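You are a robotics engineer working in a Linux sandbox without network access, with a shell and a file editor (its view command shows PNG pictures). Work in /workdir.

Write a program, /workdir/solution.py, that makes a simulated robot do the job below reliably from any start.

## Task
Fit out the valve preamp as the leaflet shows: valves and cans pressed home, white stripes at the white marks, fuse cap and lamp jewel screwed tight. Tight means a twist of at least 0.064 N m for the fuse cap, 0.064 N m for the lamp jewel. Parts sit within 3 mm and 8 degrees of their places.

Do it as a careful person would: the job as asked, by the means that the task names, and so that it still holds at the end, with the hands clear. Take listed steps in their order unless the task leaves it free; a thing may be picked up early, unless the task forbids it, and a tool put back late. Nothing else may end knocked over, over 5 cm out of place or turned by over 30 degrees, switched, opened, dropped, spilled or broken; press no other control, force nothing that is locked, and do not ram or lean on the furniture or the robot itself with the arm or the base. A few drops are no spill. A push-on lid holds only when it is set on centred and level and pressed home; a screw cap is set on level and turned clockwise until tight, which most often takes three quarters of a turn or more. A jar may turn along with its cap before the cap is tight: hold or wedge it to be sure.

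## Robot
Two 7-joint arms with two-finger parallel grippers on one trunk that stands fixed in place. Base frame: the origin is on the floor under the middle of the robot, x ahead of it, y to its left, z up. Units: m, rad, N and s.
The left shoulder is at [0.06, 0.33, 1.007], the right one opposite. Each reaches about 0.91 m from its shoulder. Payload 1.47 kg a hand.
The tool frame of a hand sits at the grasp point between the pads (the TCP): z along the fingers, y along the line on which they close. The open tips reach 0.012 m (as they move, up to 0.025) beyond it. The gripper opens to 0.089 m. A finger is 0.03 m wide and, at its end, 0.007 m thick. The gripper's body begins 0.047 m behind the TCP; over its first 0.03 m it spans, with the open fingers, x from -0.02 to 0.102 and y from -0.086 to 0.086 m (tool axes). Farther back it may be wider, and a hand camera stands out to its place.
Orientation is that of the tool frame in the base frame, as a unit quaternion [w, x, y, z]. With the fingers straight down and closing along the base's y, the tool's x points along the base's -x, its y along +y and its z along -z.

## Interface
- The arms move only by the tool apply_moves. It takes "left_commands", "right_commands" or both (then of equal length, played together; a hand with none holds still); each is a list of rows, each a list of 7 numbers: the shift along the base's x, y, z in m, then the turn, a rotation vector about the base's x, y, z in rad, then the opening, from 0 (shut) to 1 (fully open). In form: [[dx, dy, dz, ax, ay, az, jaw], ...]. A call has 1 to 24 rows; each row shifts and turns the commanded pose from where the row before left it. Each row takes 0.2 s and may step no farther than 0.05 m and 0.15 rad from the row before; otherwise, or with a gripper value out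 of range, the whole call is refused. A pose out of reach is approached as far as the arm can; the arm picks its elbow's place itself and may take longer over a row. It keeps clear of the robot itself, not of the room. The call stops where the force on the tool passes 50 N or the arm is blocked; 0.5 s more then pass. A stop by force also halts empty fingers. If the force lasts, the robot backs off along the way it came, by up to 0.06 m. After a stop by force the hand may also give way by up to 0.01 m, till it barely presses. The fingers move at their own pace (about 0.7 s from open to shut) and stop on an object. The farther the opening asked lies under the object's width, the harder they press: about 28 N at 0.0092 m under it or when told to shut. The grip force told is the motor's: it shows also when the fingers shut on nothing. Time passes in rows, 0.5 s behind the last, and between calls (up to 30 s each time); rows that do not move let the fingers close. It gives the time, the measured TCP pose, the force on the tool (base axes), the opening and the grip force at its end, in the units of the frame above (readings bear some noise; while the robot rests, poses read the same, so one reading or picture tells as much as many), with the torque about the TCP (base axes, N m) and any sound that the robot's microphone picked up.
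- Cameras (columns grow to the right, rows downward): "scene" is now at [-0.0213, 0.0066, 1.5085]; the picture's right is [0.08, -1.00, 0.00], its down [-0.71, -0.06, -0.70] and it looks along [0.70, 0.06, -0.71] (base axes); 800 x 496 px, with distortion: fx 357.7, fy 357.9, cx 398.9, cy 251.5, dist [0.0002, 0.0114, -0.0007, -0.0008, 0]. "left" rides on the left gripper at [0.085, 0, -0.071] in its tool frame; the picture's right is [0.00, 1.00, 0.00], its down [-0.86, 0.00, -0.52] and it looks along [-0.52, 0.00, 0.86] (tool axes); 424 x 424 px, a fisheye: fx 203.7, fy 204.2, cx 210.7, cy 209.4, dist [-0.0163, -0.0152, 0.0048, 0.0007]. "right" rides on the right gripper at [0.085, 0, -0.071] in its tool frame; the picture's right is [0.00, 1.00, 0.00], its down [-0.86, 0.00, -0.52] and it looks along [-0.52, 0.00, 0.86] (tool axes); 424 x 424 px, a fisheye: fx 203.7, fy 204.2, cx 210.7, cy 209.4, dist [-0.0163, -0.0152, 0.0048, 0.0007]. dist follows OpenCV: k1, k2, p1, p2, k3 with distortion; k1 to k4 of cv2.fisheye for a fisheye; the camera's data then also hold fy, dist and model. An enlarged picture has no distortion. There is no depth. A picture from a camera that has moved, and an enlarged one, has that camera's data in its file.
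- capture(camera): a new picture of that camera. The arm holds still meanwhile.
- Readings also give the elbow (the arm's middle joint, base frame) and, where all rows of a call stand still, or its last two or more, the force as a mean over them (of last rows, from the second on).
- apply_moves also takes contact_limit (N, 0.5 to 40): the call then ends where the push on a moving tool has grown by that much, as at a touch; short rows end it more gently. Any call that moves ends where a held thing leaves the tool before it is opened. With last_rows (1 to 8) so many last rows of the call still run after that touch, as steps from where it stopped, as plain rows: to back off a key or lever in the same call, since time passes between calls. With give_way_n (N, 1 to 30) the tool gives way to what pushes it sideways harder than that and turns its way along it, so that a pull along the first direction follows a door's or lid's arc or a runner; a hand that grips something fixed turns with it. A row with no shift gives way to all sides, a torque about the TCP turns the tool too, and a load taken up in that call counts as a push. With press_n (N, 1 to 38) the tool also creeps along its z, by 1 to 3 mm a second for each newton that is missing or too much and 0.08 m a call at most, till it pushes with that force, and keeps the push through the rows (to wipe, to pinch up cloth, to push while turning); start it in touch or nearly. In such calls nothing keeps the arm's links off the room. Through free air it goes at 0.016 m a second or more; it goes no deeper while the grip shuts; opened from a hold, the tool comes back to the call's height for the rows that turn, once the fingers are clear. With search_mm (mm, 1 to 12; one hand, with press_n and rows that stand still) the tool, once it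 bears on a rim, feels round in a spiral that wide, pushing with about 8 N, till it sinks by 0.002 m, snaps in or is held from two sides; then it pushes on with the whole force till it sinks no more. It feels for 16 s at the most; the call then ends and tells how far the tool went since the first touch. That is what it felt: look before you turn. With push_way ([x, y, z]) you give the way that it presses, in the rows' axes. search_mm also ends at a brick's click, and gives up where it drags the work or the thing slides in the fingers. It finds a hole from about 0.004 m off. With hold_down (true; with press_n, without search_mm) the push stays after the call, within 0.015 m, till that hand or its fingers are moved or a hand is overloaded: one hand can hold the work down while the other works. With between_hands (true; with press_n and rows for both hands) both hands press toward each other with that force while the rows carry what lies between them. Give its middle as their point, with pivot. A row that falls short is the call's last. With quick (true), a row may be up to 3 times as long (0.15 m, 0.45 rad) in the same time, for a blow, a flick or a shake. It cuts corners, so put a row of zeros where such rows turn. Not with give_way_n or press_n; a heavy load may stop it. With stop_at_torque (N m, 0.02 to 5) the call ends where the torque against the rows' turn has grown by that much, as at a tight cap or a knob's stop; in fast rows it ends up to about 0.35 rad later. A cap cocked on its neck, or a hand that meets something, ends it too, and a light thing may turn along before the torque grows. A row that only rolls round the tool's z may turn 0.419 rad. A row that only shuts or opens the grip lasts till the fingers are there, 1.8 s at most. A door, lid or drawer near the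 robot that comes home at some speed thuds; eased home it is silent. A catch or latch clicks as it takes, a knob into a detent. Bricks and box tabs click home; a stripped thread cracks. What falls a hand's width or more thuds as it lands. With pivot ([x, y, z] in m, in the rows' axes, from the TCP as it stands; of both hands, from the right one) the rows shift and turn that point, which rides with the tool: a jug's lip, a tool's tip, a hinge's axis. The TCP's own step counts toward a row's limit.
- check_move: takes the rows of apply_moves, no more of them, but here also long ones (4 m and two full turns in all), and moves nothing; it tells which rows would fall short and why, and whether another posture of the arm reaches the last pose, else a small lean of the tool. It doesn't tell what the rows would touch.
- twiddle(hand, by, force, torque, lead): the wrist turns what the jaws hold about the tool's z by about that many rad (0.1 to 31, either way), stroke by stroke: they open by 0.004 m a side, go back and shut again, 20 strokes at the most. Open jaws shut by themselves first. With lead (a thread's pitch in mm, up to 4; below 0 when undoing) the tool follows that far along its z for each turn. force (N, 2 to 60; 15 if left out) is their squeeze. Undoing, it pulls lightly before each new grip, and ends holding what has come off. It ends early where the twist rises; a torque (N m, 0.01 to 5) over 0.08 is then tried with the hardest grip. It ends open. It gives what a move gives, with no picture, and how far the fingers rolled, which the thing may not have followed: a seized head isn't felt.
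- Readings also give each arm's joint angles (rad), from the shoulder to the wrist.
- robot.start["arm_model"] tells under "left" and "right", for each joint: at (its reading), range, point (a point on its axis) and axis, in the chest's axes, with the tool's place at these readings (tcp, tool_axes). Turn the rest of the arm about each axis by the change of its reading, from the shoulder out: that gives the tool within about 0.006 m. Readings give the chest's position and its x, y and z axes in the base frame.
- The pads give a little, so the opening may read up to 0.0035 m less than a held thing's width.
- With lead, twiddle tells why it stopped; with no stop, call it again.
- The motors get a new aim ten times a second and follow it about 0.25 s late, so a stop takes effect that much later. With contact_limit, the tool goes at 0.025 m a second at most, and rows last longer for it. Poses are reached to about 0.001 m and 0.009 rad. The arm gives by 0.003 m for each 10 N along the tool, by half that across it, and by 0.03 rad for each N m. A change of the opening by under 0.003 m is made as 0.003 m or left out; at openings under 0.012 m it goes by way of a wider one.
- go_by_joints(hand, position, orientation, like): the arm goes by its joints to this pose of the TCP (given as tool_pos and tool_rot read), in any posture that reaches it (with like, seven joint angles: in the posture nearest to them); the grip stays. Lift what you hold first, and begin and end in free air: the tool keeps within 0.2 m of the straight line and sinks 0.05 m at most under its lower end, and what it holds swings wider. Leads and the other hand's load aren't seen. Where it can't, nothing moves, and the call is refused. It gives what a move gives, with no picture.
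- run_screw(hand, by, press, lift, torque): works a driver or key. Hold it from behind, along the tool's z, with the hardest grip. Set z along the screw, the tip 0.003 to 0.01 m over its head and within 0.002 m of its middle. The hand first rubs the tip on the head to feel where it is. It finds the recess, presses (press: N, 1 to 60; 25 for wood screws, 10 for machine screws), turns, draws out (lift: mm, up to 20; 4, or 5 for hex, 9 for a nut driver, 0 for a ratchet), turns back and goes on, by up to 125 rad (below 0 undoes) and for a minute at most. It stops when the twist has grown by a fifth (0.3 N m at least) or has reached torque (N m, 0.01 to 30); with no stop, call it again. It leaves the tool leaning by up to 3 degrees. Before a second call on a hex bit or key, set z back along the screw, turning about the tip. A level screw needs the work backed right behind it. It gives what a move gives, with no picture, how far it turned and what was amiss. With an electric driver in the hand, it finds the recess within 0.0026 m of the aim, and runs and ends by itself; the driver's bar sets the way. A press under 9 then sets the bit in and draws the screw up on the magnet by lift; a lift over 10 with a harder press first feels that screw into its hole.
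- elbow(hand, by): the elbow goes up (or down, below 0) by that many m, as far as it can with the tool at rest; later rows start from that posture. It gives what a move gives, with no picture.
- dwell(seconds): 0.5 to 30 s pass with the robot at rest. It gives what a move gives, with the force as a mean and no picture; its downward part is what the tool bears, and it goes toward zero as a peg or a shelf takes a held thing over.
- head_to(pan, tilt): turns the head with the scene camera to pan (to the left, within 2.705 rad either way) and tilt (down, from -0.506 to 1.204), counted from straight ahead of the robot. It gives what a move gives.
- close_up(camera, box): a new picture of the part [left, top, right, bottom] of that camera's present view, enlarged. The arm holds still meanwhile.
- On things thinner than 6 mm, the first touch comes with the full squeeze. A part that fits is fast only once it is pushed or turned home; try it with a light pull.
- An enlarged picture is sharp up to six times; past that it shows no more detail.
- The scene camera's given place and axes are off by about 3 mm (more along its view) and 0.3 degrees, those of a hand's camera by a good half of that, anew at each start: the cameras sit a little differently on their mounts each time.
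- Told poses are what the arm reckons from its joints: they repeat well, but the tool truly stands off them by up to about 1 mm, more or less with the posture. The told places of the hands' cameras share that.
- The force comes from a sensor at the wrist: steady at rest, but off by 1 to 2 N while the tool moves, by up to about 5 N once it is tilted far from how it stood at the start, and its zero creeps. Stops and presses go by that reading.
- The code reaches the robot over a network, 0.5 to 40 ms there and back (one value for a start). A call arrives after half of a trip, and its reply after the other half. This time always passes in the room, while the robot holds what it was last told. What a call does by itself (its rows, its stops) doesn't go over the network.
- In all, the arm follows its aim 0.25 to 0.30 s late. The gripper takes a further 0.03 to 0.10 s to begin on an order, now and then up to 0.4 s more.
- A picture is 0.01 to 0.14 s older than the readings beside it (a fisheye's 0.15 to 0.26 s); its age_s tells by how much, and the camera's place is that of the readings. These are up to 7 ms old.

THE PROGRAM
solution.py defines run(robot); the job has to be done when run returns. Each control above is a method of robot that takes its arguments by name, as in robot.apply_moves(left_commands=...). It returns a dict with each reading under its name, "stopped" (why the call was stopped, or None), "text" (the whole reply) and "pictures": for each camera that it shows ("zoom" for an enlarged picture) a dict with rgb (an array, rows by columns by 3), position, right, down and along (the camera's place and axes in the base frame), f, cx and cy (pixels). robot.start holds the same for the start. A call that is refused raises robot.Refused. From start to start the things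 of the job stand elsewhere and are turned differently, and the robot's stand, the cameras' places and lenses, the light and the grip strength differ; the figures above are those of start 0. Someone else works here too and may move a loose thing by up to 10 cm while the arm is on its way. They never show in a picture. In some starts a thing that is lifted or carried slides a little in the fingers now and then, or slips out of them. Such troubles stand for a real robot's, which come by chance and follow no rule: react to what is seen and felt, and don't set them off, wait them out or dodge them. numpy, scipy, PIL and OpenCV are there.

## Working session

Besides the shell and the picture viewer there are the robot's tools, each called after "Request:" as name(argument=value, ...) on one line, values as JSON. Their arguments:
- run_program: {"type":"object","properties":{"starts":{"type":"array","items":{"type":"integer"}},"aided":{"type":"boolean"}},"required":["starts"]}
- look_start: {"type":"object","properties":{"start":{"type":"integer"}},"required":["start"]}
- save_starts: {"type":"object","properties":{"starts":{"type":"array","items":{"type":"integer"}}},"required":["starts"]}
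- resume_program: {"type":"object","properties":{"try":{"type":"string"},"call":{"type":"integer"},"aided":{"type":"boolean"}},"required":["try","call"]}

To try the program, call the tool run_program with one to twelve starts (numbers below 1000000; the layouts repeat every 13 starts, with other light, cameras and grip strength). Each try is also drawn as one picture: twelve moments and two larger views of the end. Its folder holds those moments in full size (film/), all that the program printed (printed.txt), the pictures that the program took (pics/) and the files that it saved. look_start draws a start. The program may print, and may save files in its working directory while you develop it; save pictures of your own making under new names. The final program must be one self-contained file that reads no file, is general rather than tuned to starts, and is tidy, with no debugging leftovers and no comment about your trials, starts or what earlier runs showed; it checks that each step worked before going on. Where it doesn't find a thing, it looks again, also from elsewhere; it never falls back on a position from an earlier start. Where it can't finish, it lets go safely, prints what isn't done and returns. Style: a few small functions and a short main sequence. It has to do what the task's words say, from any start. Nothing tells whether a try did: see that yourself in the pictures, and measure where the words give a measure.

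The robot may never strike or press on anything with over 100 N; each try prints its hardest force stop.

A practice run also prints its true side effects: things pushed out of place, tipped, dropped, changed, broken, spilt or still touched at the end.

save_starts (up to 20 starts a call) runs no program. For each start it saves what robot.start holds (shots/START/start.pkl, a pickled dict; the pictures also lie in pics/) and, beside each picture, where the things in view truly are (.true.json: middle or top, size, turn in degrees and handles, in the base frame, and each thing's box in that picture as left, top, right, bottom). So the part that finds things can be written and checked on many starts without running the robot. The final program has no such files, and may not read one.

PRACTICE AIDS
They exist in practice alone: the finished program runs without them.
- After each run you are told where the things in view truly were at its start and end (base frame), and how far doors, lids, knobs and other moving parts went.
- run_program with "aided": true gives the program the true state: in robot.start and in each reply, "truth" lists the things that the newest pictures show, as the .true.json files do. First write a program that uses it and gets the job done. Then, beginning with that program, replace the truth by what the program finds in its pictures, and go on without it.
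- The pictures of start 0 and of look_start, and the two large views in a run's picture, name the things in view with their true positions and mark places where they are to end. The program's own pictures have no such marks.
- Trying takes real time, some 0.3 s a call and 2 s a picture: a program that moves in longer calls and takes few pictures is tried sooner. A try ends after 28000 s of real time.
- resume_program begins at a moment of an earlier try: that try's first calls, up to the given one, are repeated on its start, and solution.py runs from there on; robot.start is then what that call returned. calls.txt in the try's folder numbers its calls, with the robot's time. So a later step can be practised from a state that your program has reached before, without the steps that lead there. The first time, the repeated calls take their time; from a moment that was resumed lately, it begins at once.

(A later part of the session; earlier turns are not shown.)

View /workdir/tmp/m0.png

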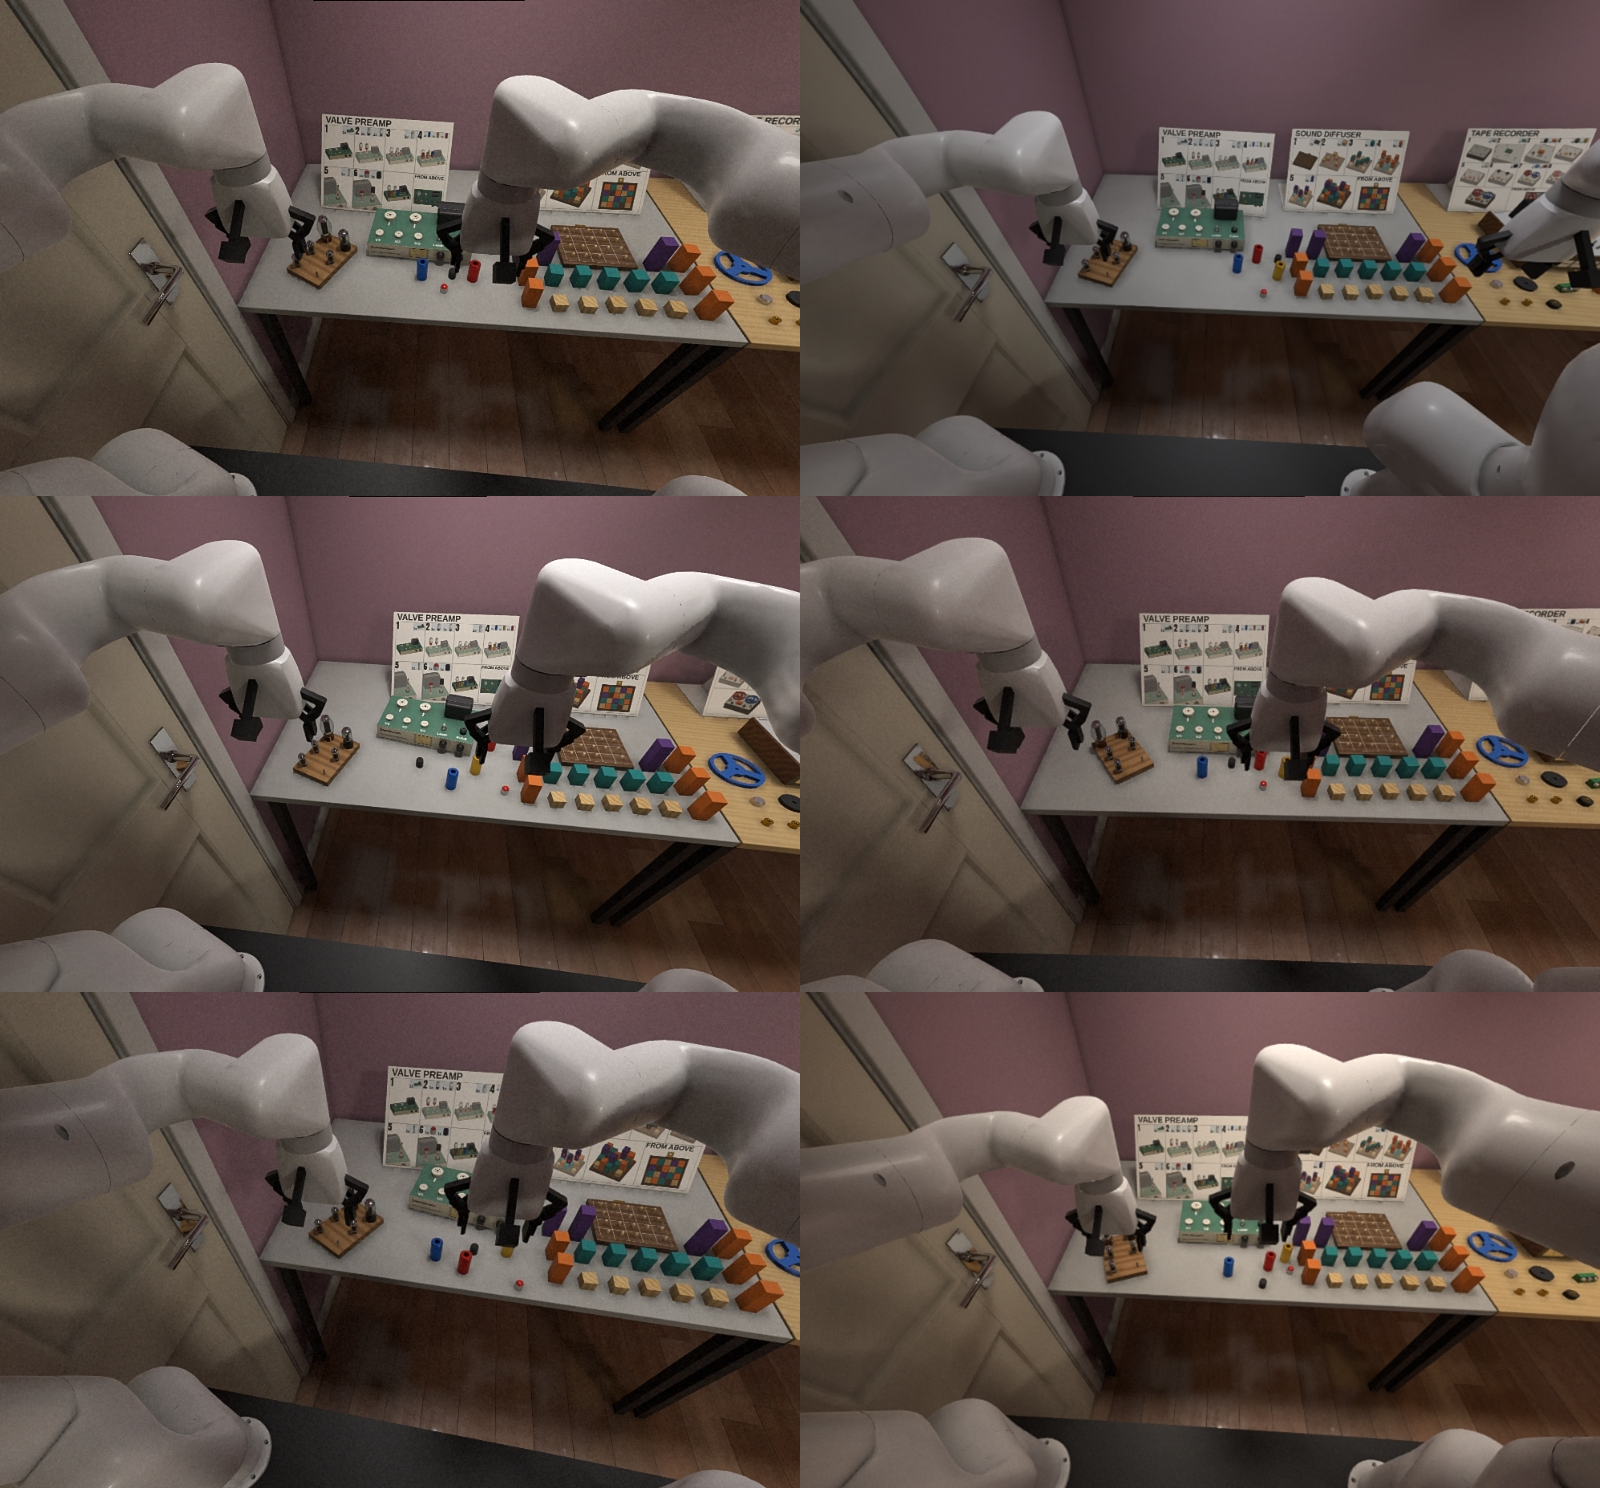

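View /workdir/tmp/m1.png

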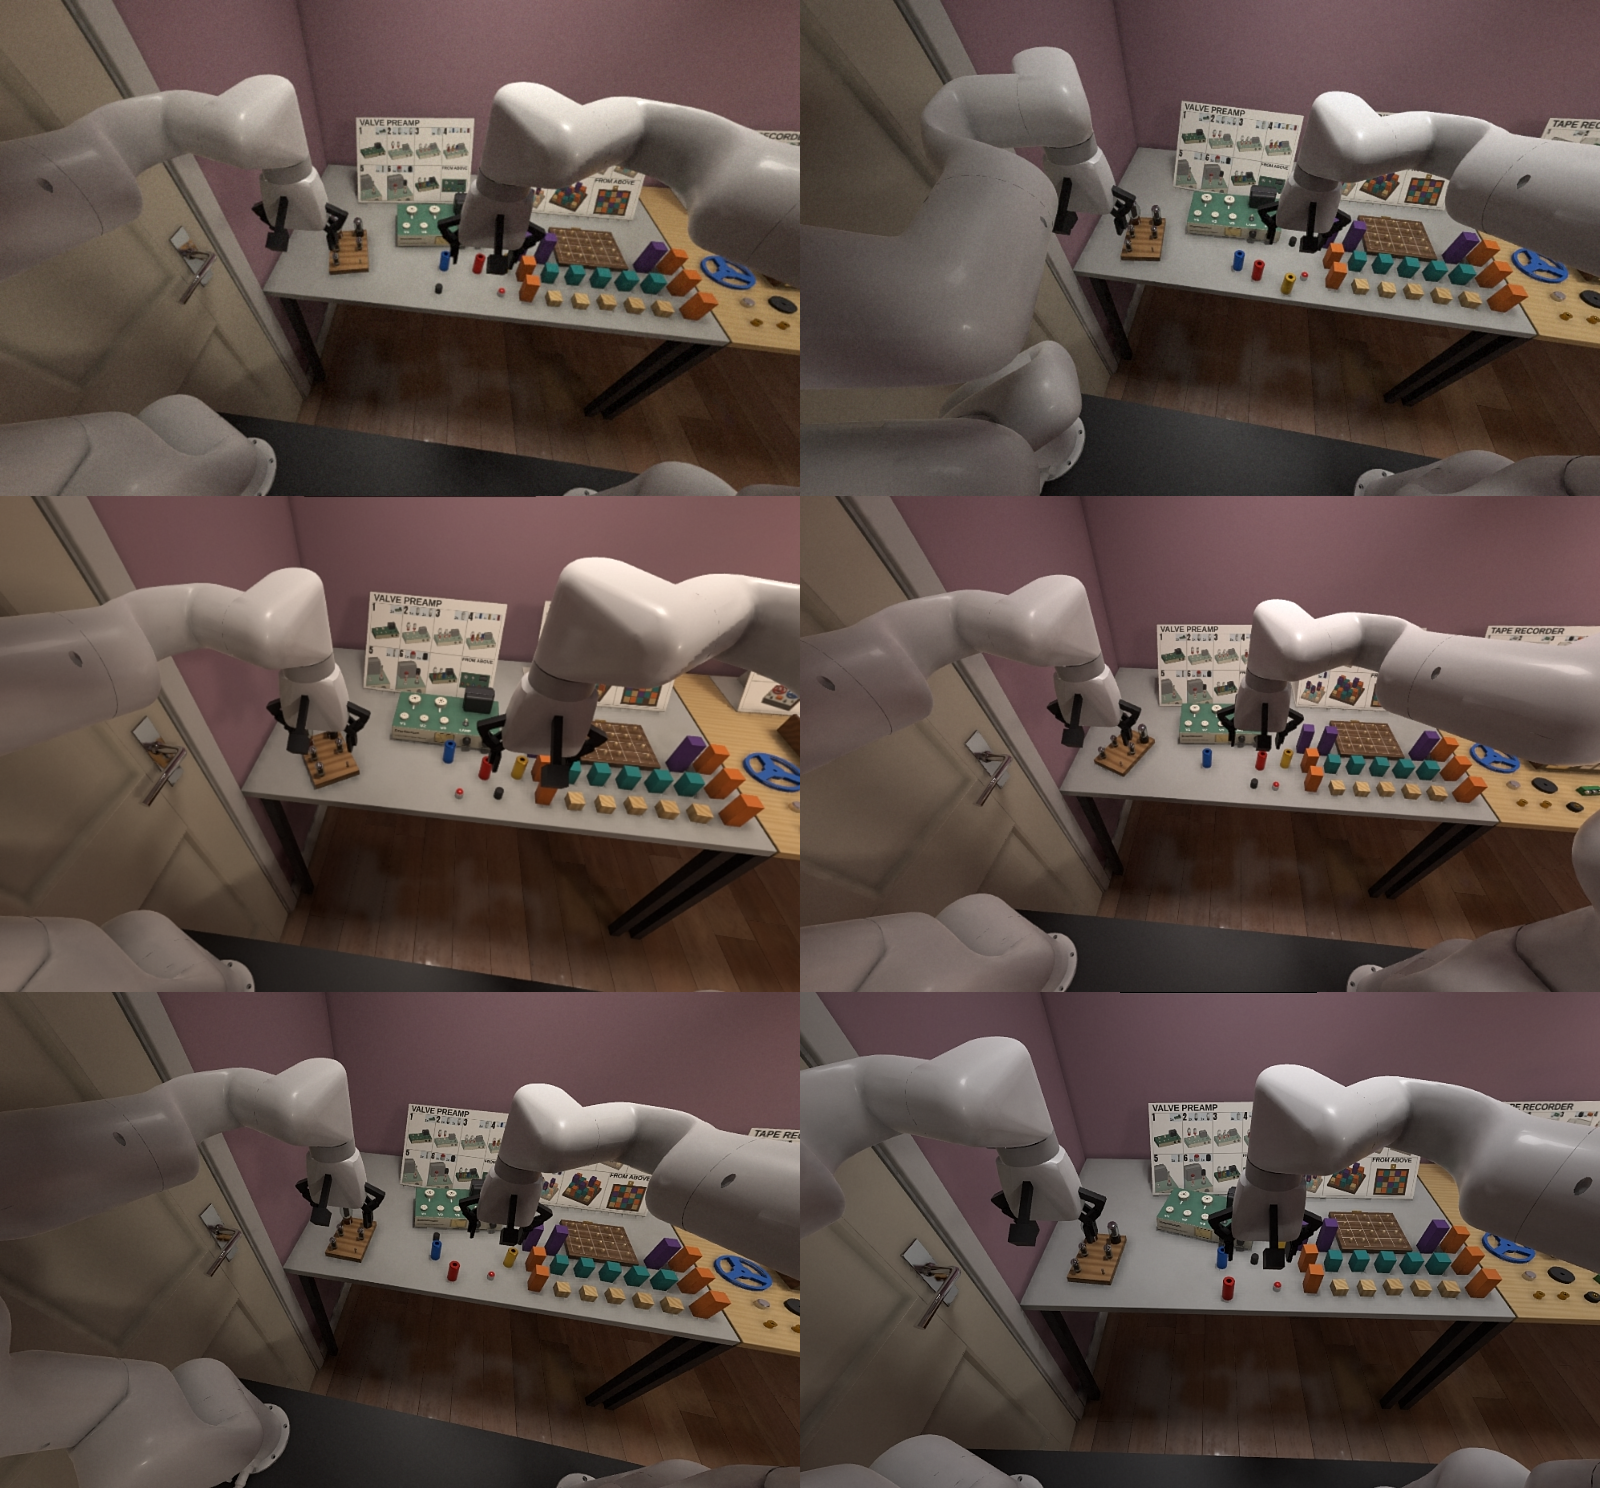

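```bash
cd /workdir; python3 -c "
import json,pickle
for i in range(13):
    seen={}
    for c in ('scene','left','right'):
        for t in json.load(open(f'shots/{i}/pics/000_{c}.true.json'))['things']:
            seen[(t['name'],tuple(t.get('centre',t.get('top',[]))))]=t
    d=pickle.load(open(f'shots/{i}/start.pkl','rb'))
    print('---',i,d['left_tool_pos'],d['right_tool_pos'],d['head pan, tilt'],d['chest position'])
    for k in sorted(seen):
        t=seen[k]; print('  ',t['name'],t.get('centre'),t.get('size'),t.get('yaw'),t.get('foot_top_z'))
"
```

```text
--- 0 [0.3836, 0.2583, 1.0871] [0.3782, -0.1004, 1.0846] [0.08, 0.792] [0.0, 0.0, 1.0072]
   door [0.05, 0.522, 0.999] None None None
   door lever [0.339, 0.522, 1.021] None None None
   fuse cap [0.644, -0.083, 0.753] [0.022, 0.022, 0.027] -116.0 [0.74, 0.767]
   lamp jewel [0.591, -0.06, 0.752] [0.021, 0.02, 0.025] -52.0 [0.74, 0.765]
   output valve [0.744, 0.297, 0.799] [0.044, 0.044, 0.106] -62.0 [0.746, 0.852]
   rectifier valve [0.712, 0.233, 0.789] [0.032, 0.032, 0.086] -167.0 [0.746, 0.832]
   shield can [0.636, 0.002, 0.772] [0.03, 0.03, 0.064] -104.0 [0.74, 0.804]
   shield can [0.641, -0.139, 0.772] [0.03, 0.03, 0.064] -56.0 [0.74, 0.804]
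   shield can [0.754, -0.201, 0.772] [0.03, 0.03, 0.064] -79.0 [0.74, 0.804]
   small valve [0.632, 0.354, 0.782] [0.021, 0.021, 0.058] -117.0 [0.753, 0.811]
   small valve [0.653, 0.263, 0.782] [0.021, 0.021, 0.058] -117.0 [0.753, 0.811]
   small valve [0.685, 0.327, 0.782] [0.021, 0.021, 0.058] -117.0 [0.753, 0.811]
   tall block [0.57, -0.282, 0.78] [0.034, 0.034, 0.08] -94.0 [0.74, 0.82]
   tall block [0.643, -0.282, 0.78] [0.034, 0.034, 0.08] -87.0 [0.74, 0.82]
   valve holder [0.673, 0.293, 0.75] [0.12, 0.176, 0.02] -117.0 [0.74, 0.76]
   valve preamp [0.772, 0.011, 0.797] [0.3, 0.172, 0.114] -93.0 [0.74, 0.854]
--- 1 [0.4272, 0.2661, 1.0327] [0.3941, -0.5507, 1.0667] [0.047, 0.801] [0.0, 0.0, 1.007]
   door lever [0.339, 0.522, 1.021] None None None
   fuse cap [0.693, -0.229, 0.753] [0.022, 0.022, 0.027] -115.0 [0.74, 0.767]
   lamp jewel [0.551, -0.168, 0.752] [0.021, 0.02, 0.025] -108.0 [0.74, 0.765]
   output valve [0.728, 0.343, 0.799] [0.044, 0.044, 0.106] -52.0 [0.746, 0.852]
   rectifier valve [0.707, 0.274, 0.789] [0.032, 0.032, 0.086] -157.0 [0.746, 0.832]
   shield can [0.623, -0.22, 0.772] [0.03, 0.03, 0.064] -111.0 [0.74, 0.804]
   shield can [0.648, -0.093, 0.772] [0.03, 0.03, 0.064] -101.0 [0.74, 0.804]
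   shield can [0.693, -0.159, 0.772] [0.03, 0.03, 0.064] -103.0 [0.74, 0.804]
   short block [0.566, -0.644, 0.755] [0.034, 0.034, 0.03] -94.0 [0.74, 0.77]
   short block [0.567, -0.572, 0.755] [0.034, 0.034, 0.03] -92.0 [0.74, 0.77]
   short block [0.569, -0.5, 0.755] [0.034, 0.034, 0.03] -88.0 [0.74, 0.77]
   small valve [0.607, 0.379, 0.782] [0.021, 0.021, 0.058] -107.0 [0.753, 0.811]
   small valve [0.644, 0.293, 0.782] [0.021, 0.021, 0.058] -107.0 [0.753, 0.811]
   small valve [0.664, 0.362, 0.782] [0.021, 0.021, 0.058] -107.0 [0.753, 0.811]
   valve holder [0.658, 0.326, 0.75] [0.12, 0.176, 0.02] -107.0 [0.74, 0.76]
   valve preamp [0.811, 0.031, 0.797] [0.3, 0.172, 0.114] -91.0 [0.74, 0.854]
--- 2 [0.3859, 0.2555, 1.1097] [0.3686, -0.1322, 1.1093] [0.115, 0.796] [0.0, 0.0, 1.007]
   door [0.05, 0.522, 0.999] None None None
   door lever [0.339, 0.522, 1.021] None None None
   fuse cap [0.656, 0.021, 0.753] [0.022, 0.022, 0.027] -80.0 [0.74, 0.767]
   lamp jewel [0.582, -0.222, 0.752] [0.021, 0.02, 0.025] -108.0 [0.74, 0.765]
   output valve [0.72, 0.312, 0.799] [0.044, 0.044, 0.106] -55.0 [0.746, 0.852]
   rectifier valve [0.695, 0.244, 0.789] [0.032, 0.032, 0.086] -160.0 [0.746, 0.832]
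   shield can [0.589, -0.073, 0.772] [0.03, 0.03, 0.064] -85.0 [0.74, 0.804]
   shield can [0.651, -0.143, 0.772] [0.03, 0.03, 0.064] -80.0 [0.74, 0.804]
   shield can [0.754, -0.195, 0.772] [0.03, 0.03, 0.064] -66.0 [0.74, 0.804]
   small valve [0.602, 0.356, 0.782] [0.021, 0.021, 0.058] -110.0 [0.753, 0.811]
   small valve [0.633, 0.267, 0.782] [0.021, 0.021, 0.058] -110.0 [0.753, 0.811]
   small valve [0.658, 0.335, 0.782] [0.021, 0.021, 0.058] -110.0 [0.753, 0.811]
   tall block [0.57, -0.282, 0.78] [0.034, 0.034, 0.08] -94.0 [0.74, 0.82]
   valve holder [0.649, 0.3, 0.75] [0.12, 0.176, 0.02] -110.0 [0.74, 0.76]
   valve preamp [0.809, 0.005, 0.797] [0.3, 0.172, 0.114] -100.0 [0.74, 0.854]
--- 3 [0.384, 0.2599, 1.1121] [0.3739, -0.1161, 1.0808] [0.028, 0.794] [0.0001, 0.0001, 1.0069]
   door [0.05, 0.522, 0.999] None None None
   door lever [0.339, 0.522, 1.021] None None None
   fuse cap [0.661, -0.078, 0.753] [0.022, 0.022, 0.027] -56.0 [0.74, 0.767]
   lamp jewel [0.583, -0.162, 0.752] [0.021, 0.02, 0.025] -85.0 [0.74, 0.765]
   output valve [0.717, 0.312, 0.799] [0.044, 0.044, 0.106] 0.0 [0.746, 0.852]
   rectifier valve [0.758, 0.254, 0.789] [0.032, 0.032, 0.086] -105.0 [0.746, 0.832]
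   shield can [0.626, 0.007, 0.772] [0.03, 0.03, 0.064] -89.0 [0.74, 0.804]
   shield can [0.631, -0.226, 0.772] [0.03, 0.03, 0.064] -109.0 [0.74, 0.804]
   shield can [0.661, -0.159, 0.772] [0.03, 0.03, 0.064] -92.0 [0.74, 0.804]
   short block [0.563, -0.356, 0.755] [0.034, 0.034, 0.03] -86.0 [0.74, 0.77]
   small valve [0.614, 0.239, 0.782] [0.021, 0.021, 0.058] -55.0 [0.753, 0.811]
   small valve [0.663, 0.274, 0.782] [0.021, 0.021, 0.058] -55.0 [0.753, 0.811]
   small valve [0.705, 0.215, 0.782] [0.021, 0.021, 0.058] -55.0 [0.753, 0.811]
   tall block [0.57, -0.282, 0.78] [0.034, 0.034, 0.08] -94.0 [0.74, 0.82]
   tall block [0.643, -0.282, 0.78] [0.034, 0.034, 0.08] -87.0 [0.74, 0.82]
   valve preamp [0.782, -0.044, 0.797] [0.3, 0.172, 0.114] -91.0 [0.74, 0.854]
--- 4 [0.404, 0.2258, 1.0474] [0.3864, -0.0664, 1.0844] [0.175, 0.862] [0.0, -0.0001, 1.0068]
   door lever [0.339, 0.522, 1.021] None None None
   fuse cap [0.618, -0.075, 0.753] [0.022, 0.022, 0.027] -79.0 [0.74, 0.767]
   lamp jewel [0.524, -0.19, 0.752] [0.021, 0.02, 0.025] -85.0 [0.74, 0.765]
   output valve [0.708, 0.28, 0.799] [0.044, 0.044, 0.106] -65.0 [0.746, 0.852]
   rectifier valve [0.672, 0.218, 0.789] [0.032, 0.032, 0.086] -170.0 [0.746, 0.832]
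   shield can [0.554, -0.051, 0.772] [0.03, 0.03, 0.064] -116.0 [0.74, 0.804]
   shield can [0.583, 0.024, 0.772] [0.03, 0.03, 0.064] -121.0 [0.74, 0.804]
   shield can [0.629, -0.162, 0.772] [0.03, 0.03, 0.064] -70.0 [0.74, 0.804]
   small valve [0.599, 0.344, 0.782] [0.021, 0.021, 0.058] -120.0 [0.753, 0.811]
   small valve [0.615, 0.251, 0.782] [0.021, 0.021, 0.058] -120.0 [0.753, 0.811]
   small valve [0.651, 0.313, 0.782] [0.021, 0.021, 0.058] -120.0 [0.753, 0.811]
   tall block [0.57, -0.282, 0.78] [0.034, 0.034, 0.08] -93.0 [0.74, 0.82]
   valve holder [0.636, 0.28, 0.75] [0.12, 0.176, 0.02] -120.0 [0.74, 0.76]
   valve preamp [0.797, -0.038, 0.797] [0.3, 0.172, 0.114] -100.0 [0.74, 0.854]
--- 5 [0.4173, 0.1999, 1.0381] [0.3854, -0.0707, 1.1159] [0.056, 0.812] [-0.0, -0.0001, 1.0071]
   door lever [0.339, 0.522, 1.021] None None None
   fuse cap [0.542, -0.146, 0.753] [0.022, 0.022, 0.027] -112.0 [0.74, 0.767]
   lamp jewel [0.599, -0.233, 0.752] [0.021, 0.02, 0.025] -121.0 [0.74, 0.765]
   output valve [0.674, 0.342, 0.799] [0.044, 0.044, 0.106] -14.0 [0.746, 0.852]
   rectifier valve [0.699, 0.274, 0.789] [0.032, 0.032, 0.086] -119.0 [0.746, 0.832]
   shield can [0.583, -0.045, 0.772] [0.03, 0.03, 0.064] -124.0 [0.74, 0.804]
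   shield can [0.613, -0.169, 0.772] [0.03, 0.03, 0.064] -98.0 [0.74, 0.804]
   shield can [0.649, -0.224, 0.772] [0.03, 0.03, 0.064] -104.0 [0.74, 0.804]
   small valve [0.556, 0.297, 0.782] [0.021, 0.021, 0.058] -69.0 [0.753, 0.811]
   small valve [0.612, 0.318, 0.782] [0.021, 0.021, 0.058] -69.0 [0.753, 0.811]
   small valve [0.638, 0.251, 0.782] [0.021, 0.021, 0.058] -69.0 [0.753, 0.811]
   tall block [0.57, -0.282, 0.78] [0.034, 0.034, 0.08] -93.0 [0.74, 0.82]
   valve holder [0.629, 0.286, 0.75] [0.12, 0.176, 0.02] -69.0 [0.74, 0.76]
   valve preamp [0.78, -0.034, 0.797] [0.3, 0.172, 0.114] -90.0 [0.74, 0.854]
--- 6 [0.3955, 0.2409, 1.0777] [0.3819, -0.0871, 1.0874] [0.126, 0.808] [-0.0001, -0.0001, 1.0072]
   door lever [0.339, 0.522, 1.021] None None None
   fuse cap [0.558, -0.032, 0.753] [0.022, 0.022, 0.027] -90.0 [0.74, 0.767]
   lamp jewel [0.57, -0.212, 0.752] [0.021, 0.02, 0.025] -92.0 [0.74, 0.765]
   output valve [0.729, 0.313, 0.799] [0.044, 0.044, 0.106] -22.0 [0.746, 0.852]
   rectifier valve [0.745, 0.243, 0.789] [0.032, 0.032, 0.086] -127.0 [0.746, 0.832]
   shield can [0.653, -0.044, 0.772] [0.03, 0.03, 0.064] -67.0 [0.74, 0.804]
   shield can [0.654, -0.147, 0.772] [0.03, 0.03, 0.064] -83.0 [0.74, 0.804]
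   shield can [0.665, -0.23, 0.772] [0.03, 0.03, 0.064] -89.0 [0.74, 0.804]
   small valve [0.606, 0.284, 0.782] [0.021, 0.021, 0.058] -77.0 [0.753, 0.811]
   small valve [0.665, 0.298, 0.782] [0.021, 0.021, 0.058] -77.0 [0.753, 0.811]
   small valve [0.681, 0.228, 0.782] [0.021, 0.021, 0.058] -77.0 [0.753, 0.811]
   tall block [0.57, -0.282, 0.78] [0.034, 0.034, 0.08] -93.0 [0.74, 0.82]
   tall block [0.643, -0.282, 0.78] [0.034, 0.034, 0.08] -87.0 [0.74, 0.82]
   valve holder [0.677, 0.264, 0.75] [0.12, 0.176, 0.02] -77.0 [0.74, 0.76]
   valve preamp [0.816, -0.027, 0.797] [0.3, 0.172, 0.114] -82.0 [0.74, 0.854]
--- 7 [0.3728, 0.2746, 1.0863] [0.4498, -0.1097, 1.0284] [0.164, 0.855] [-0.0, 0.0002, 1.0071]
   door lever [0.339, 0.522, 1.021] None None None
   extra tall block [0.727, -0.278, 0.792] [0.034, 0.034, 0.105] -94.0 [0.74, 0.845]
   fuse cap [0.711, -0.172, 0.753] [0.022, 0.022, 0.027] -58.0 [0.74, 0.767]
   lamp jewel [0.578, -0.202, 0.752] [0.021, 0.02, 0.025] -100.0 [0.74, 0.765]
   output valve [0.708, 0.346, 0.799] [0.044, 0.044, 0.106] -28.0 [0.746, 0.852]
   rectifier valve [0.717, 0.275, 0.789] [0.032, 0.032, 0.086] -133.0 [0.746, 0.832]
   shield can [0.527, -0.15, 0.772] [0.03, 0.03, 0.064] -90.0 [0.74, 0.804]
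   shield can [0.561, -0.065, 0.772] [0.03, 0.03, 0.064] -111.0 [0.74, 0.804]
   shield can [0.588, -0.007, 0.772] [0.03, 0.03, 0.064] -51.0 [0.74, 0.804]
   short block [0.563, -0.356, 0.755] [0.034, 0.034, 0.03] -86.0 [0.74, 0.77]
   small valve [0.583, 0.329, 0.782] [0.021, 0.021, 0.058] -83.0 [0.753, 0.811]
   small valve [0.642, 0.337, 0.782] [0.021, 0.021, 0.058] -83.0 [0.753, 0.811]
   small valve [0.652, 0.266, 0.782] [0.021, 0.021, 0.058] -83.0 [0.753, 0.811]
   tall block [0.57, -0.282, 0.78] [0.034, 0.034, 0.08] -94.0 [0.74, 0.82]
   tall block [0.643, -0.282, 0.78] [0.034, 0.034, 0.08] -87.0 [0.74, 0.82]
   valve preamp [0.779, 0.023, 0.797] [0.3, 0.172, 0.114] -88.0 [0.74, 0.854]
--- 8 [0.4193, 0.1966, 1.0409] [0.3661, -0.1385, 1.0874] [0.133, 0.813] [0.0001, -0.0001, 1.0072]
   door lever [0.339, 0.522, 1.021] None None None
   fuse cap [0.565, -0.172, 0.753] [0.022, 0.022, 0.027] -90.0 [0.74, 0.767]
   lamp jewel [0.553, -0.074, 0.752] [0.021, 0.02, 0.025] -123.0 [0.74, 0.765]
   output valve [0.663, 0.352, 0.799] [0.044, 0.044, 0.106] -3.0 [0.746, 0.852]
   rectifier valve [0.702, 0.291, 0.789] [0.032, 0.032, 0.086] -108.0 [0.746, 0.832]
   shield can [0.627, -0.139, 0.772] [0.03, 0.03, 0.064] -84.0 [0.74, 0.804]
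   shield can [0.641, -0.226, 0.772] [0.03, 0.03, 0.064] -107.0 [0.74, 0.804]
   shield can [0.673, -0.042, 0.772] [0.03, 0.03, 0.064] -96.0 [0.74, 0.804]
   short block [0.563, -0.356, 0.755] [0.034, 0.034, 0.03] -86.0 [0.74, 0.77]
   small valve [0.557, 0.284, 0.782] [0.021, 0.021, 0.058] -58.0 [0.753, 0.811]
   small valve [0.608, 0.316, 0.782] [0.021, 0.021, 0.058] -58.0 [0.753, 0.811]
   small valve [0.646, 0.256, 0.782] [0.021, 0.021, 0.058] -58.0 [0.753, 0.811]
   tall block [0.57, -0.282, 0.78] [0.034, 0.034, 0.08] -94.0 [0.74, 0.82]
   tall block [0.643, -0.282, 0.78] [0.034, 0.034, 0.08] -87.0 [0.74, 0.82]
   valve holder [0.63, 0.288, 0.75] [0.12, 0.176, 0.02] -58.0 [0.74, 0.76]
   valve preamp [0.798, -0.028, 0.797] [0.3, 0.172, 0.114] -92.0 [0.74, 0.854]
--- 9 [0.3983, 0.2355, 1.0849] [0.4578, -0.0727, 1.0397] [0.089, 0.805] [-0.0, -0.0001, 1.0069]
   door lever [0.339, 0.522, 1.021] None None None
   extra tall block [0.727, -0.278, 0.792] [0.034, 0.034, 0.105] -94.0 [0.74, 0.845]
   fuse cap [0.56, -0.11, 0.753] [0.022, 0.022, 0.027] -69.0 [0.74, 0.767]
   lamp jewel [0.558, -0.175, 0.752] [0.021, 0.02, 0.025] -74.0 [0.74, 0.765]
   output valve [0.736, 0.326, 0.799] [0.044, 0.044, 0.106] -59.0 [0.746, 0.852]
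   rectifier valve [0.708, 0.26, 0.789] [0.032, 0.032, 0.086] -164.0 [0.746, 0.832]
   shield can [0.635, 0.04, 0.772] [0.03, 0.03, 0.064] -106.0 [0.74, 0.804]
   shield can [0.639, -0.133, 0.772] [0.03, 0.03, 0.064] -79.0 [0.74, 0.804]
   shield can [0.654, -0.214, 0.772] [0.03, 0.03, 0.064] -78.0 [0.74, 0.804]
   short block [0.563, -0.356, 0.755] [0.034, 0.034, 0.03] -86.0 [0.74, 0.77]
   small valve [0.621, 0.377, 0.782] [0.021, 0.021, 0.058] -114.0 [0.753, 0.811]
   small valve [0.647, 0.287, 0.782] [0.021, 0.021, 0.058] -114.0 [0.753, 0.811]
   small valve [0.676, 0.353, 0.782] [0.021, 0.021, 0.058] -114.0 [0.753, 0.811]
   tall block [0.57, -0.282, 0.78] [0.034, 0.034, 0.08] -94.0 [0.74, 0.82]
   tall block [0.643, -0.282, 0.78] [0.034, 0.034, 0.08] -87.0 [0.74, 0.82]
   valve preamp [0.805, -0.004, 0.797] [0.3, 0.172, 0.114] -86.0 [0.74, 0.854]
--- 10 [0.4131, 0.2085, 1.0788] [0.452, -0.1007, 1.0514] [0.19, 0.831] [0.0002, -0.0002, 1.0068]
   door lever [0.339, 0.522, 1.021] None None None
   fuse cap [0.706, 0.024, 0.753] [0.022, 0.022, 0.027] -114.0 [0.74, 0.767]
   lamp jewel [0.579, -0.156, 0.752] [0.021, 0.02, 0.025] -93.0 [0.74, 0.765]
   output valve [0.714, 0.335, 0.799] [0.044, 0.044, 0.106] -38.0 [0.746, 0.852]
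   rectifier valve [0.711, 0.263, 0.789] [0.032, 0.032, 0.086] -143.0 [0.746, 0.832]
   shield can [0.558, -0.041, 0.772] [0.03, 0.03, 0.064] -113.0 [0.74, 0.804]
   shield can [0.631, 0.019, 0.772] [0.03, 0.03, 0.064] -99.0 [0.74, 0.804]
   shield can [0.644, -0.211, 0.772] [0.03, 0.03, 0.064] -82.0 [0.74, 0.804]
   short block [0.563, -0.356, 0.755] [0.034, 0.034, 0.03] -86.0 [0.74, 0.77]
   small valve [0.588, 0.341, 0.782] [0.021, 0.021, 0.058] -93.0 [0.753, 0.811]
   small valve [0.645, 0.267, 0.782] [0.021, 0.021, 0.058] -93.0 [0.753, 0.811]
   small valve [0.648, 0.339, 0.782] [0.021, 0.021, 0.058] -93.0 [0.753, 0.811]
   tall block [0.57, -0.282, 0.78] [0.034, 0.034, 0.08] -94.0 [0.74, 0.82]
   tall block [0.643, -0.282, 0.78] [0.034, 0.034, 0.08] -87.0 [0.74, 0.82]
   valve holder [0.651, 0.302, 0.75] [0.12, 0.176, 0.02] -93.0 [0.74, 0.76]
   valve preamp [0.841, -0.034, 0.797] [0.3, 0.172, 0.114] -82.0 [0.74, 0.854]
--- 11 [0.3952, 0.2401, 1.1038] [0.3821, -0.0871, 1.0841] [0.03, 0.796] [-0.0, -0.0001, 1.0071]
   door lever [0.339, 0.522, 1.021] None None None
   fuse cap [0.661, -0.139, 0.753] [0.022, 0.022, 0.027] -106.0 [0.74, 0.767]
   lamp jewel [0.565, -0.192, 0.752] [0.021, 0.02, 0.025] -92.0 [0.74, 0.765]
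   output valve [0.721, 0.342, 0.799] [0.044, 0.044, 0.106] -40.0 [0.746, 0.852]
   rectifier valve [0.715, 0.271, 0.789] [0.032, 0.032, 0.086] -145.0 [0.746, 0.832]
   shield can [0.539, -0.059, 0.772] [0.03, 0.03, 0.064] -89.0 [0.74, 0.804]
   shield can [0.647, -0.046, 0.772] [0.03, 0.03, 0.064] -77.0 [0.74, 0.804]
   shield can [0.711, -0.218, 0.772] [0.03, 0.03, 0.064] -92.0 [0.74, 0.804]
   small valve [0.596, 0.352, 0.782] [0.021, 0.021, 0.058] -95.0 [0.753, 0.811]
   small valve [0.65, 0.276, 0.782] [0.021, 0.021, 0.058] -95.0 [0.753, 0.811]
   small valve [0.655, 0.347, 0.782] [0.021, 0.021, 0.058] -95.0 [0.753, 0.811]
   tall block [0.57, -0.282, 0.78] [0.034, 0.034, 0.08] -93.0 [0.74, 0.82]
   tall block [0.643, -0.282, 0.78] [0.034, 0.034, 0.08] -87.0 [0.74, 0.82]
   valve holder [0.656, 0.311, 0.75] [0.12, 0.176, 0.02] -95.0 [0.74, 0.76]
   valve preamp [0.816, -0.01, 0.797] [0.3, 0.172, 0.114] -106.0 [0.74, 0.854]
--- 12 [0.4194, 0.1955, 1.0673] [0.434, -0.1609, 1.0734] [0.007, 0.792] [0.0001, -0.0, 1.0068]
   door lever [0.339, 0.522, 1.021] None None None
   fuse cap [0.551, -0.111, 0.753] [0.022, 0.022, 0.027] -115.0 [0.74, 0.767]
   lamp jewel [0.698, -0.158, 0.752] [0.021, 0.02, 0.025] -78.0 [0.74, 0.765]
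   output valve [0.735, 0.286, 0.799] [0.044, 0.044, 0.106] -40.0 [0.746, 0.852]
   rectifier valve [0.73, 0.215, 0.789] [0.032, 0.032, 0.086] -145.0 [0.746, 0.832]
   shield can [0.612, -0.215, 0.772] [0.03, 0.03, 0.064] -77.0 [0.74, 0.804]
   shield can [0.649, -0.035, 0.772] [0.03, 0.03, 0.064] -103.0 [0.74, 0.804]
   shield can [0.653, -0.134, 0.772] [0.03, 0.03, 0.064] -94.0 [0.74, 0.804]
   short block [0.563, -0.356, 0.755] [0.034, 0.034, 0.03] -86.0 [0.74, 0.77]
   small valve [0.61, 0.296, 0.782] [0.021, 0.021, 0.058] -95.0 [0.753, 0.811]
   small valve [0.664, 0.22, 0.782] [0.021, 0.021, 0.058] -95.0 [0.753, 0.811]
   small valve [0.67, 0.292, 0.782] [0.021, 0.021, 0.058] -95.0 [0.753, 0.811]
   tall block [0.57, -0.282, 0.78] [0.034, 0.034, 0.08] -94.0 [0.74, 0.82]
   tall block [0.643, -0.282, 0.78] [0.034, 0.034, 0.08] -87.0 [0.74, 0.82]
   valve holder [0.671, 0.255, 0.75] [0.12, 0.176, 0.02] -95.0 [0.74, 0.76]
   valve preamp [0.817, -0.034, 0.797] [0.3, 0.172, 0.114] -91.0 [0.74, 0.854]
```

```bash
cd /workdir; cat > solution.py <<'EOF'
import numpy as np
def run(robot):
    for box in ([355,120,480,220],[355,138,420,178],[415,138,480,178],[355,172,420,220],[415,172,480,220],[350,190,450,260],[270,220,345,292],[425,235,500,305]):
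        r=robot.close_up(camera='scene',box=box)
        print(r['text']); print({k:(v if k!='rgb' else v.shape) for k,v in r['pictures']['zoom'].items()})
    print(robot.start.keys(), [m for m in dir(robot) if not m.startswith('_')])
    print(robot.start.get('truth'))
EOF
```

```text
(no output)
```

Request:
run_program(starts=[1], aided=true)

```text
start 1: the program ran to its end; ended at 0 s after 8 calls; force stops 0; side effects: none; picture: runs/002_start1/film.png
truly, at the start (base frame, m): valve preamp middle [0.811, 0.031, 0.797], turned -91.0 degrees; output valve middle [0.728, 0.343, 0.799], turned -52.0 degrees; rectifier valve middle [0.707, 0.274, 0.789], turned -157.0 degrees; small valve middle [0.644, 0.293, 0.782], turned -107.0 degrees; small valve middle [0.664, 0.362, 0.782], turned -107.0 degrees; small valve middle [0.607, 0.379, 0.782], turned -107.0 degrees; shield can middle [0.693, -0.159, 0.772], turned -103.0 degrees; shield can middle [0.623, -0.22, 0.772], turned -111.0 degrees; shield can middle [0.648, -0.093, 0.772], turned -101.0 degrees; fuse cap middle [0.693, -0.229, 0.753], turned -115.0 degrees; lamp jewel middle [0.551, -0.168, 0.752], turned -108.0 degrees; door lever middle [0.339, 0.522, 1.021], turned to -0.0 degrees (shut 0.0, open 40.0); short block middle [0.567, -0.572, 0.755], turned -92.0 degrees; short block middle [0.569, -0.5, 0.755], turned -88.0 degrees; short block middle [0.566, -0.644, 0.755], turned -94.0 degrees; valve holder middle [0.658, 0.326, 0.75], turned -107.0 degrees
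truly, at the end (base frame, m): valve preamp middle [0.811, 0.031, 0.797], turned -91.0 degrees; output valve middle [0.728, 0.343, 0.799], turned -52.0 degrees; rectifier valve middle [0.707, 0.274, 0.789], turned -157.0 degrees; small valve middle [0.644, 0.293, 0.782], turned -107.0 degrees; small valve middle [0.664, 0.362, 0.782], turned -107.0 degrees; small valve middle [0.607, 0.379, 0.782], turned -107.0 degrees; shield can middle [0.693, -0.159, 0.772], turned -103.0 degrees; shield can middle [0.623, -0.22, 0.772], turned -111.0 degrees; shield can middle [0.648, -0.093, 0.772], turned -101.0 degrees; fuse cap middle [0.693, -0.229, 0.753], turned -115.0 degrees; lamp jewel middle [0.551, -0.168, 0.752], turned -108.0 degrees; door lever middle [0.339, 0.522, 1.021], turned to -0.0 degrees (shut 0.0, open 40.0); short block middle [0.567, -0.572, 0.755], turned -92.0 degrees; short block middle [0.569, -0.5, 0.755], turned -88.0 degrees; short block middle [0.566, -0.644, 0.755], turned -94.0 degrees; valve holder middle [0.658, 0.326, 0.75], turned -107.0 degrees
truly, parts that move: door lever turns from 0 (shut) to 40 (open) degrees: -0 at the start, -0 to -0 on the way, -0 at the end
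', 'right_joint angles', 'right_elbow', 'chest position', 'chest axes', 'head pan, tilt', 'truth', 'pictures', 'arm_model']) ['Refused', 'start']
[{'name': 'valve preamp', 'centre': [0.811, 0.031, 0.797], 'size': [0.3, 0.172, 0.114], 'yaw': -91.0, 'tilt': 0, 'foot_top_z': [0.74, 0.854]}, {'name': 'output valve', 'centre': [0.728, 0.343, 0.799], 'size': [0.044, 0.044, 0.106], 'yaw': -52.0, 'tilt': 0, 'foot_top_z': [0.746, 0.852]}, {'name': 'rectifier valve', 'centre': [0.707, 0.274, 0.789], 'size': [0.032, 0.032, 0.086], 'yaw': -157.0, 'tilt': 0, 'foot_top_z': [0.746, 0.832]}, {'name': 'small valve', 'centre': [0.644, 0.293, 0.782], 'size': [0.021, 0.021, 0.058], 'yaw': -107.0, 'tilt': 0, 'foot_top_z': [0.753, 0.811]}, {'name': 'small valve', 'centre': [0.664, 0.362, 0.782], 'size': [0.021, 0.021, 0.058], 'yaw': -107.0, 'tilt': 0, 'foot_top_z': [0.753, 0.811]}, {'name': 'small valve', 'centre': [0.607, 0.379, 0.782], 'size': [0.021, 0.021, 0.058], 'yaw': -107.0, 'tilt': 0, 'foot_top_z': [0.753, 0.811]}, {'name': 'shield can', 'centre': [0.693, -0.159, 0.772], 'size': [0.03, 0.03, 0.064], 'yaw': -103.0, 'tilt': 0, 'foot_top_z': [0.74, 0.804]}, {'name': 'shield can', 'centre': [0.623, -0.22, 0.772], 'size': [0.03, 0.03, 0.064], 'yaw': -111.0, 'tilt': 0, 'foot_top_z': [0.74, 0.804]}, {'name': 'shield can', 'centre': [0.648, -0.093, 0.772], 'size': [0.03, 0.03, 0.064], 'yaw': -101.0, 'tilt': 0, 'foot_top_z': [0.74, 0.804]}, {'name': 'fuse cap', 'centre': [0.693, -0.229, 0.753], 'size': [0.022, 0.022, 0.027], 'yaw': -115.0, 'tilt': 0, 'foot_top_z': [0.74, 0.767]}, {'name': 'lamp jewel', 'centre': [0.551, -0.168, 0.752], 'size': [0.021, 0.02, 0.025], 'yaw': -108.0, 'tilt': 0, 'foot_top_z': [0.74, 0.765]}, {'name': 'door lever', 'centre': [0.339, 0.522, 1.021], 'handles': [[0.308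, 0.444, 1.022]], 'moves': 'turns', 'axis': [0.0, -1.0, 0.0], 'pivot': [0.378, 0.502, 1.02], 'now': -0.0, 'shut_open': [0.0, 40.0]}, {'name': 'short block', 'centre': [0.567, -0.572, 0.755], 'size': [0.034, 0.034, 0.03], 'yaw': -92.0, 'tilt': 0, 'foot_top_z': [0.74, 0.77]}, {'name': 'short block', 'centre': [0.569, -0.5, 0.755], 'size': [0.034, 0.034, 0.03], 'yaw': -88.0, 'tilt': 0, 'foot_top_z': [0.74, 0.77]}, {'name': 'short block', 'centre': [0.566, -0.644, 0.755], 'size': [0.034, 0.034, 0.03], 'yaw': -94.0, 'tilt': 0, 'foot_top_z': [0.74, 0.77]}, {'name': 'valve holder', 'centre': [0.658, 0.326, 0.75], 'size': [0.12, 0.176, 0.02], 'yaw': -107.0, 'tilt': 0, 'foot_top_z': [0.74, 0.76]}]
```

Request:
look_start(start=1)

```text
clock: 0.0
left_tool_pos: [0.4272, 0.2661, 1.0327]
left_tool_rot: [0.0, 0.001, 1.0, 0.0]
left_ft_force: [0.0, 0.0, 0.0]
left_moment: [0.0, 0.0, 0.0]
left_width: 0.0887
left_finger_force: 0.1
left_joint angles: [0.387, -0.367, -0.183, 2.21, -0.068, 1.293, -2.908]
left_elbow: [0.0112, 0.3601, 1.2989]
right_tool_pos: [0.3941, -0.5507, 1.0667]
right_tool_rot: [0.0, 0.0, 1.0, 0.0]
right_ft_force: [0.0, 0.0, 0.0]
right_moment: [0.0, 0.0, 0.0]
right_width: 0.0887
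right_finger_force: 0.0
right_joint angles: [-0.878, -0.278, 0.255, 2.032, 0.07, 1.379, 2.496]
right_elbow: [0.0499, -0.2979, 1.3029]
chest position: [0.0, 0.0, 1.007]
chest axes: [[1.0, -0.0004, 0.0], [0.0004, 1.0, 0.0], [0.0, 0.0, 1.0]]
head pan, tilt: [0.047, 0.801]
pictures: runs/003_start1/pics/000_scene.png, runs/003_start1/pics/000_right.png, runs/003_start1/pics/000_left.png
```

```bash
cd /workdir; ls -R runs/002_start1; head -c 1500 runs/002_start1/printed.txt; cat runs/002_start1/calls.txt
```

```text
runs/002_start1:
calls.txt
film
film.png
pics
printed.txt
solution.py

runs/002_start1/film:
00_0s.png
01_0s.png
02_0s.png
03_0s.png
04_0s.png
05_0s.png
06_0s.png
07_0s.png
08_0s.png
09_0s.png
10_0s.png
11_0s.png

runs/002_start1/pics:
000_left.json
000_left.png
000_right.json
000_right.png
000_scene.json
000_scene.png
001_zoom.json
001_zoom.png
002_zoom.json
002_zoom.png
003_zoom.json
003_zoom.png
004_zoom.json
004_zoom.png
005_zoom.json
005_zoom.png
006_zoom.json
006_zoom.png
007_zoom.json
007_zoom.png
008_zoom.json
008_zoom.png
5.00 times; it has an f, cx and cy of its own
{'position': array([-0.0215,  0.0039,  1.5078]), 'right': array([ 0.0479, -0.9989,  0.    ]), 'down': array([-0.7171, -0.0344, -0.6962]), 'along': array([ 0.6954,  0.0333, -0.7179]), 'f': 1548.5, 'cx': 306.7, 'cy': 656.7, 'age_s': 0.039, 'rgb': (499, 800, 3)}
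12.31 times; it has an f, cx and cy of its own
{'position': array([-0.0215,  0.0039,  1.5078]), 'right': array([ 0.0479, -0.9989,  0.    ]), 'down': array([-0.7171, -0.0344, -0.6962]), 'along': array([ 0.6954,  0.0334, -0.7179]), 'f': 3809.4, 'cx': 539.5, 'cy': 1399.2, 'age_s': 0.045, 'rgb': (499, 800, 3)}
12.30 times; it has an f, cx and cy of its own
{'position': array([-0.0215,  0.0039,  1.5078]), 'right': array([ 0.0479, -0.9989,  0.    ]), 'down': array([-0.7171, -0.0344, -0.6962]), 'along': array([ 0.6954,  0.0334, -0.7179]), 'f': 3804.7, 'cx': -198.1, 'cy': 1397.7, 'age_s': 0.029, 'rgb': (499, 800, 3)}
10.42 times; it has an f, cx and cy of its own
{'position': array([-0.0215,  0.0039,  1.5078]), 'right': array([ 0.0479, -0.9988,  0.    ]), 'down': array([-0.7171, -0.0344, -0.6962]), 'along': array([ 0.6954,  0.0334, -0.7179]), 'f': 3223.8, 'cx': 518.5, 'cy': 827.2, 'age_s': 0.045, 'rgb': (499, 800, 3)}
10.42 times; it has an f, cx and cy of its own
{'position': array([-0.0215,  0.0039,  1.5078]), 'right': array([ 0.0479, -0.9989,  0.    ]), 'down': array([-0.7171, -0.0344, -0.6962]), 'along': array([ 0.6954,  0.0334, -0.7179]), 'f': 3223.8, 'cx': -106.8, 'cy': 827.2, 1 0.1 s close_up
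2 0.1 s close_up
3 0.1 s close_up
4 0.2 s close_up
5 0.2 s close_up
6 0.3 s close_up
7 0.3 s close_up
8 0.4 s close_up
```

View /workdir/runs/002_start1/film.png

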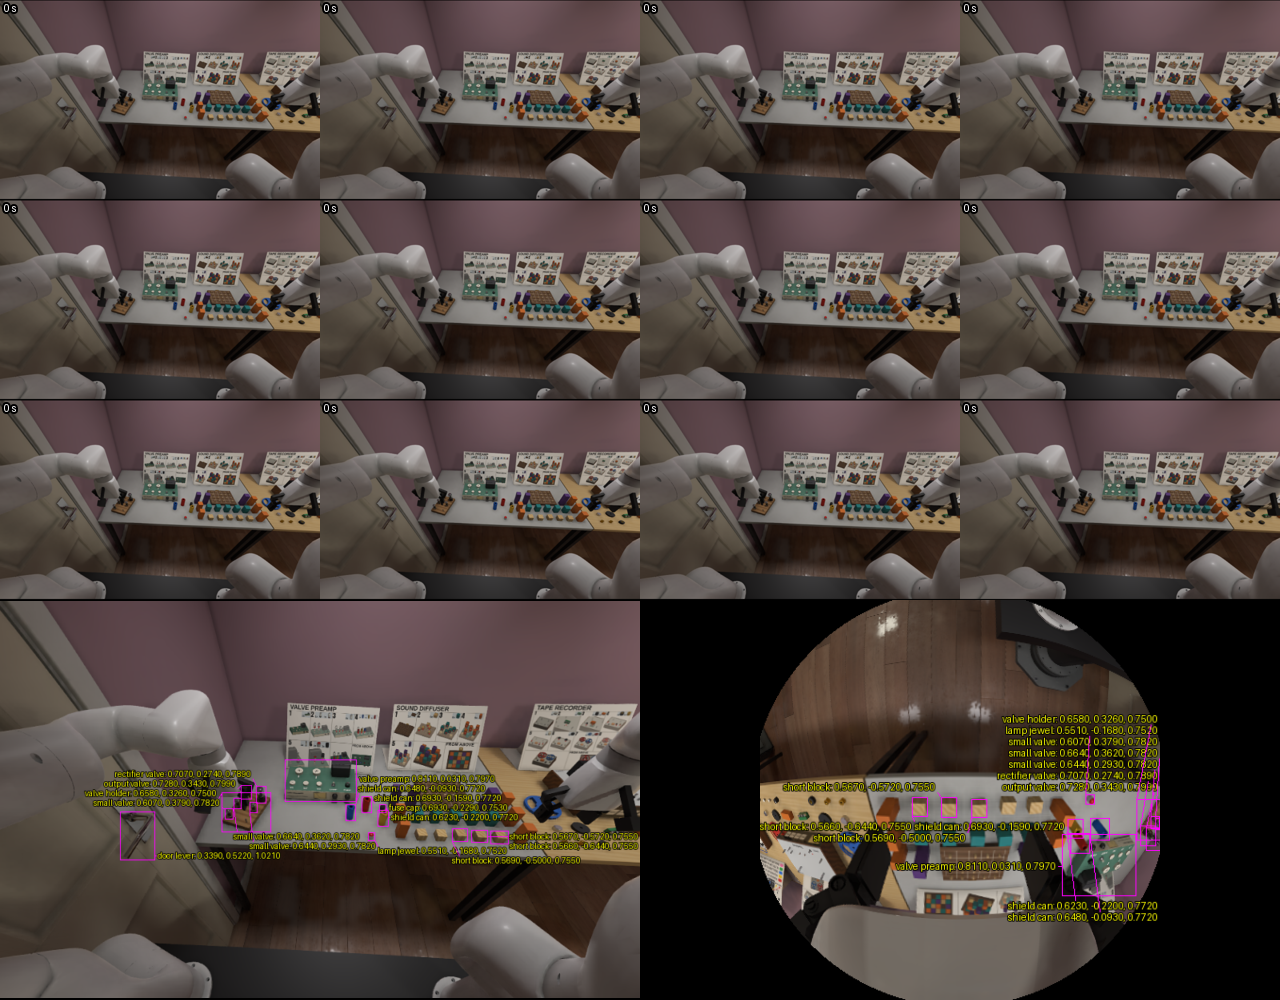

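```bash
cd /workdir; python3 -c "
import cv2,numpy as np
ims=[cv2.imread(f'runs/002_start1/pics/00{i}_zoom.png') for i in range(1,9)]
cv2.imwrite('tmp/a.png',np.vstack([np.hstack(ims[1:3]),np.hstack(ims[3:5])]))
cv2.imwrite('tmp/b.png',np.vstack([np.hstack([ims[0],ims[5]]),np.hstack(ims[6:8])]))
"
```

```text
(no output)
```

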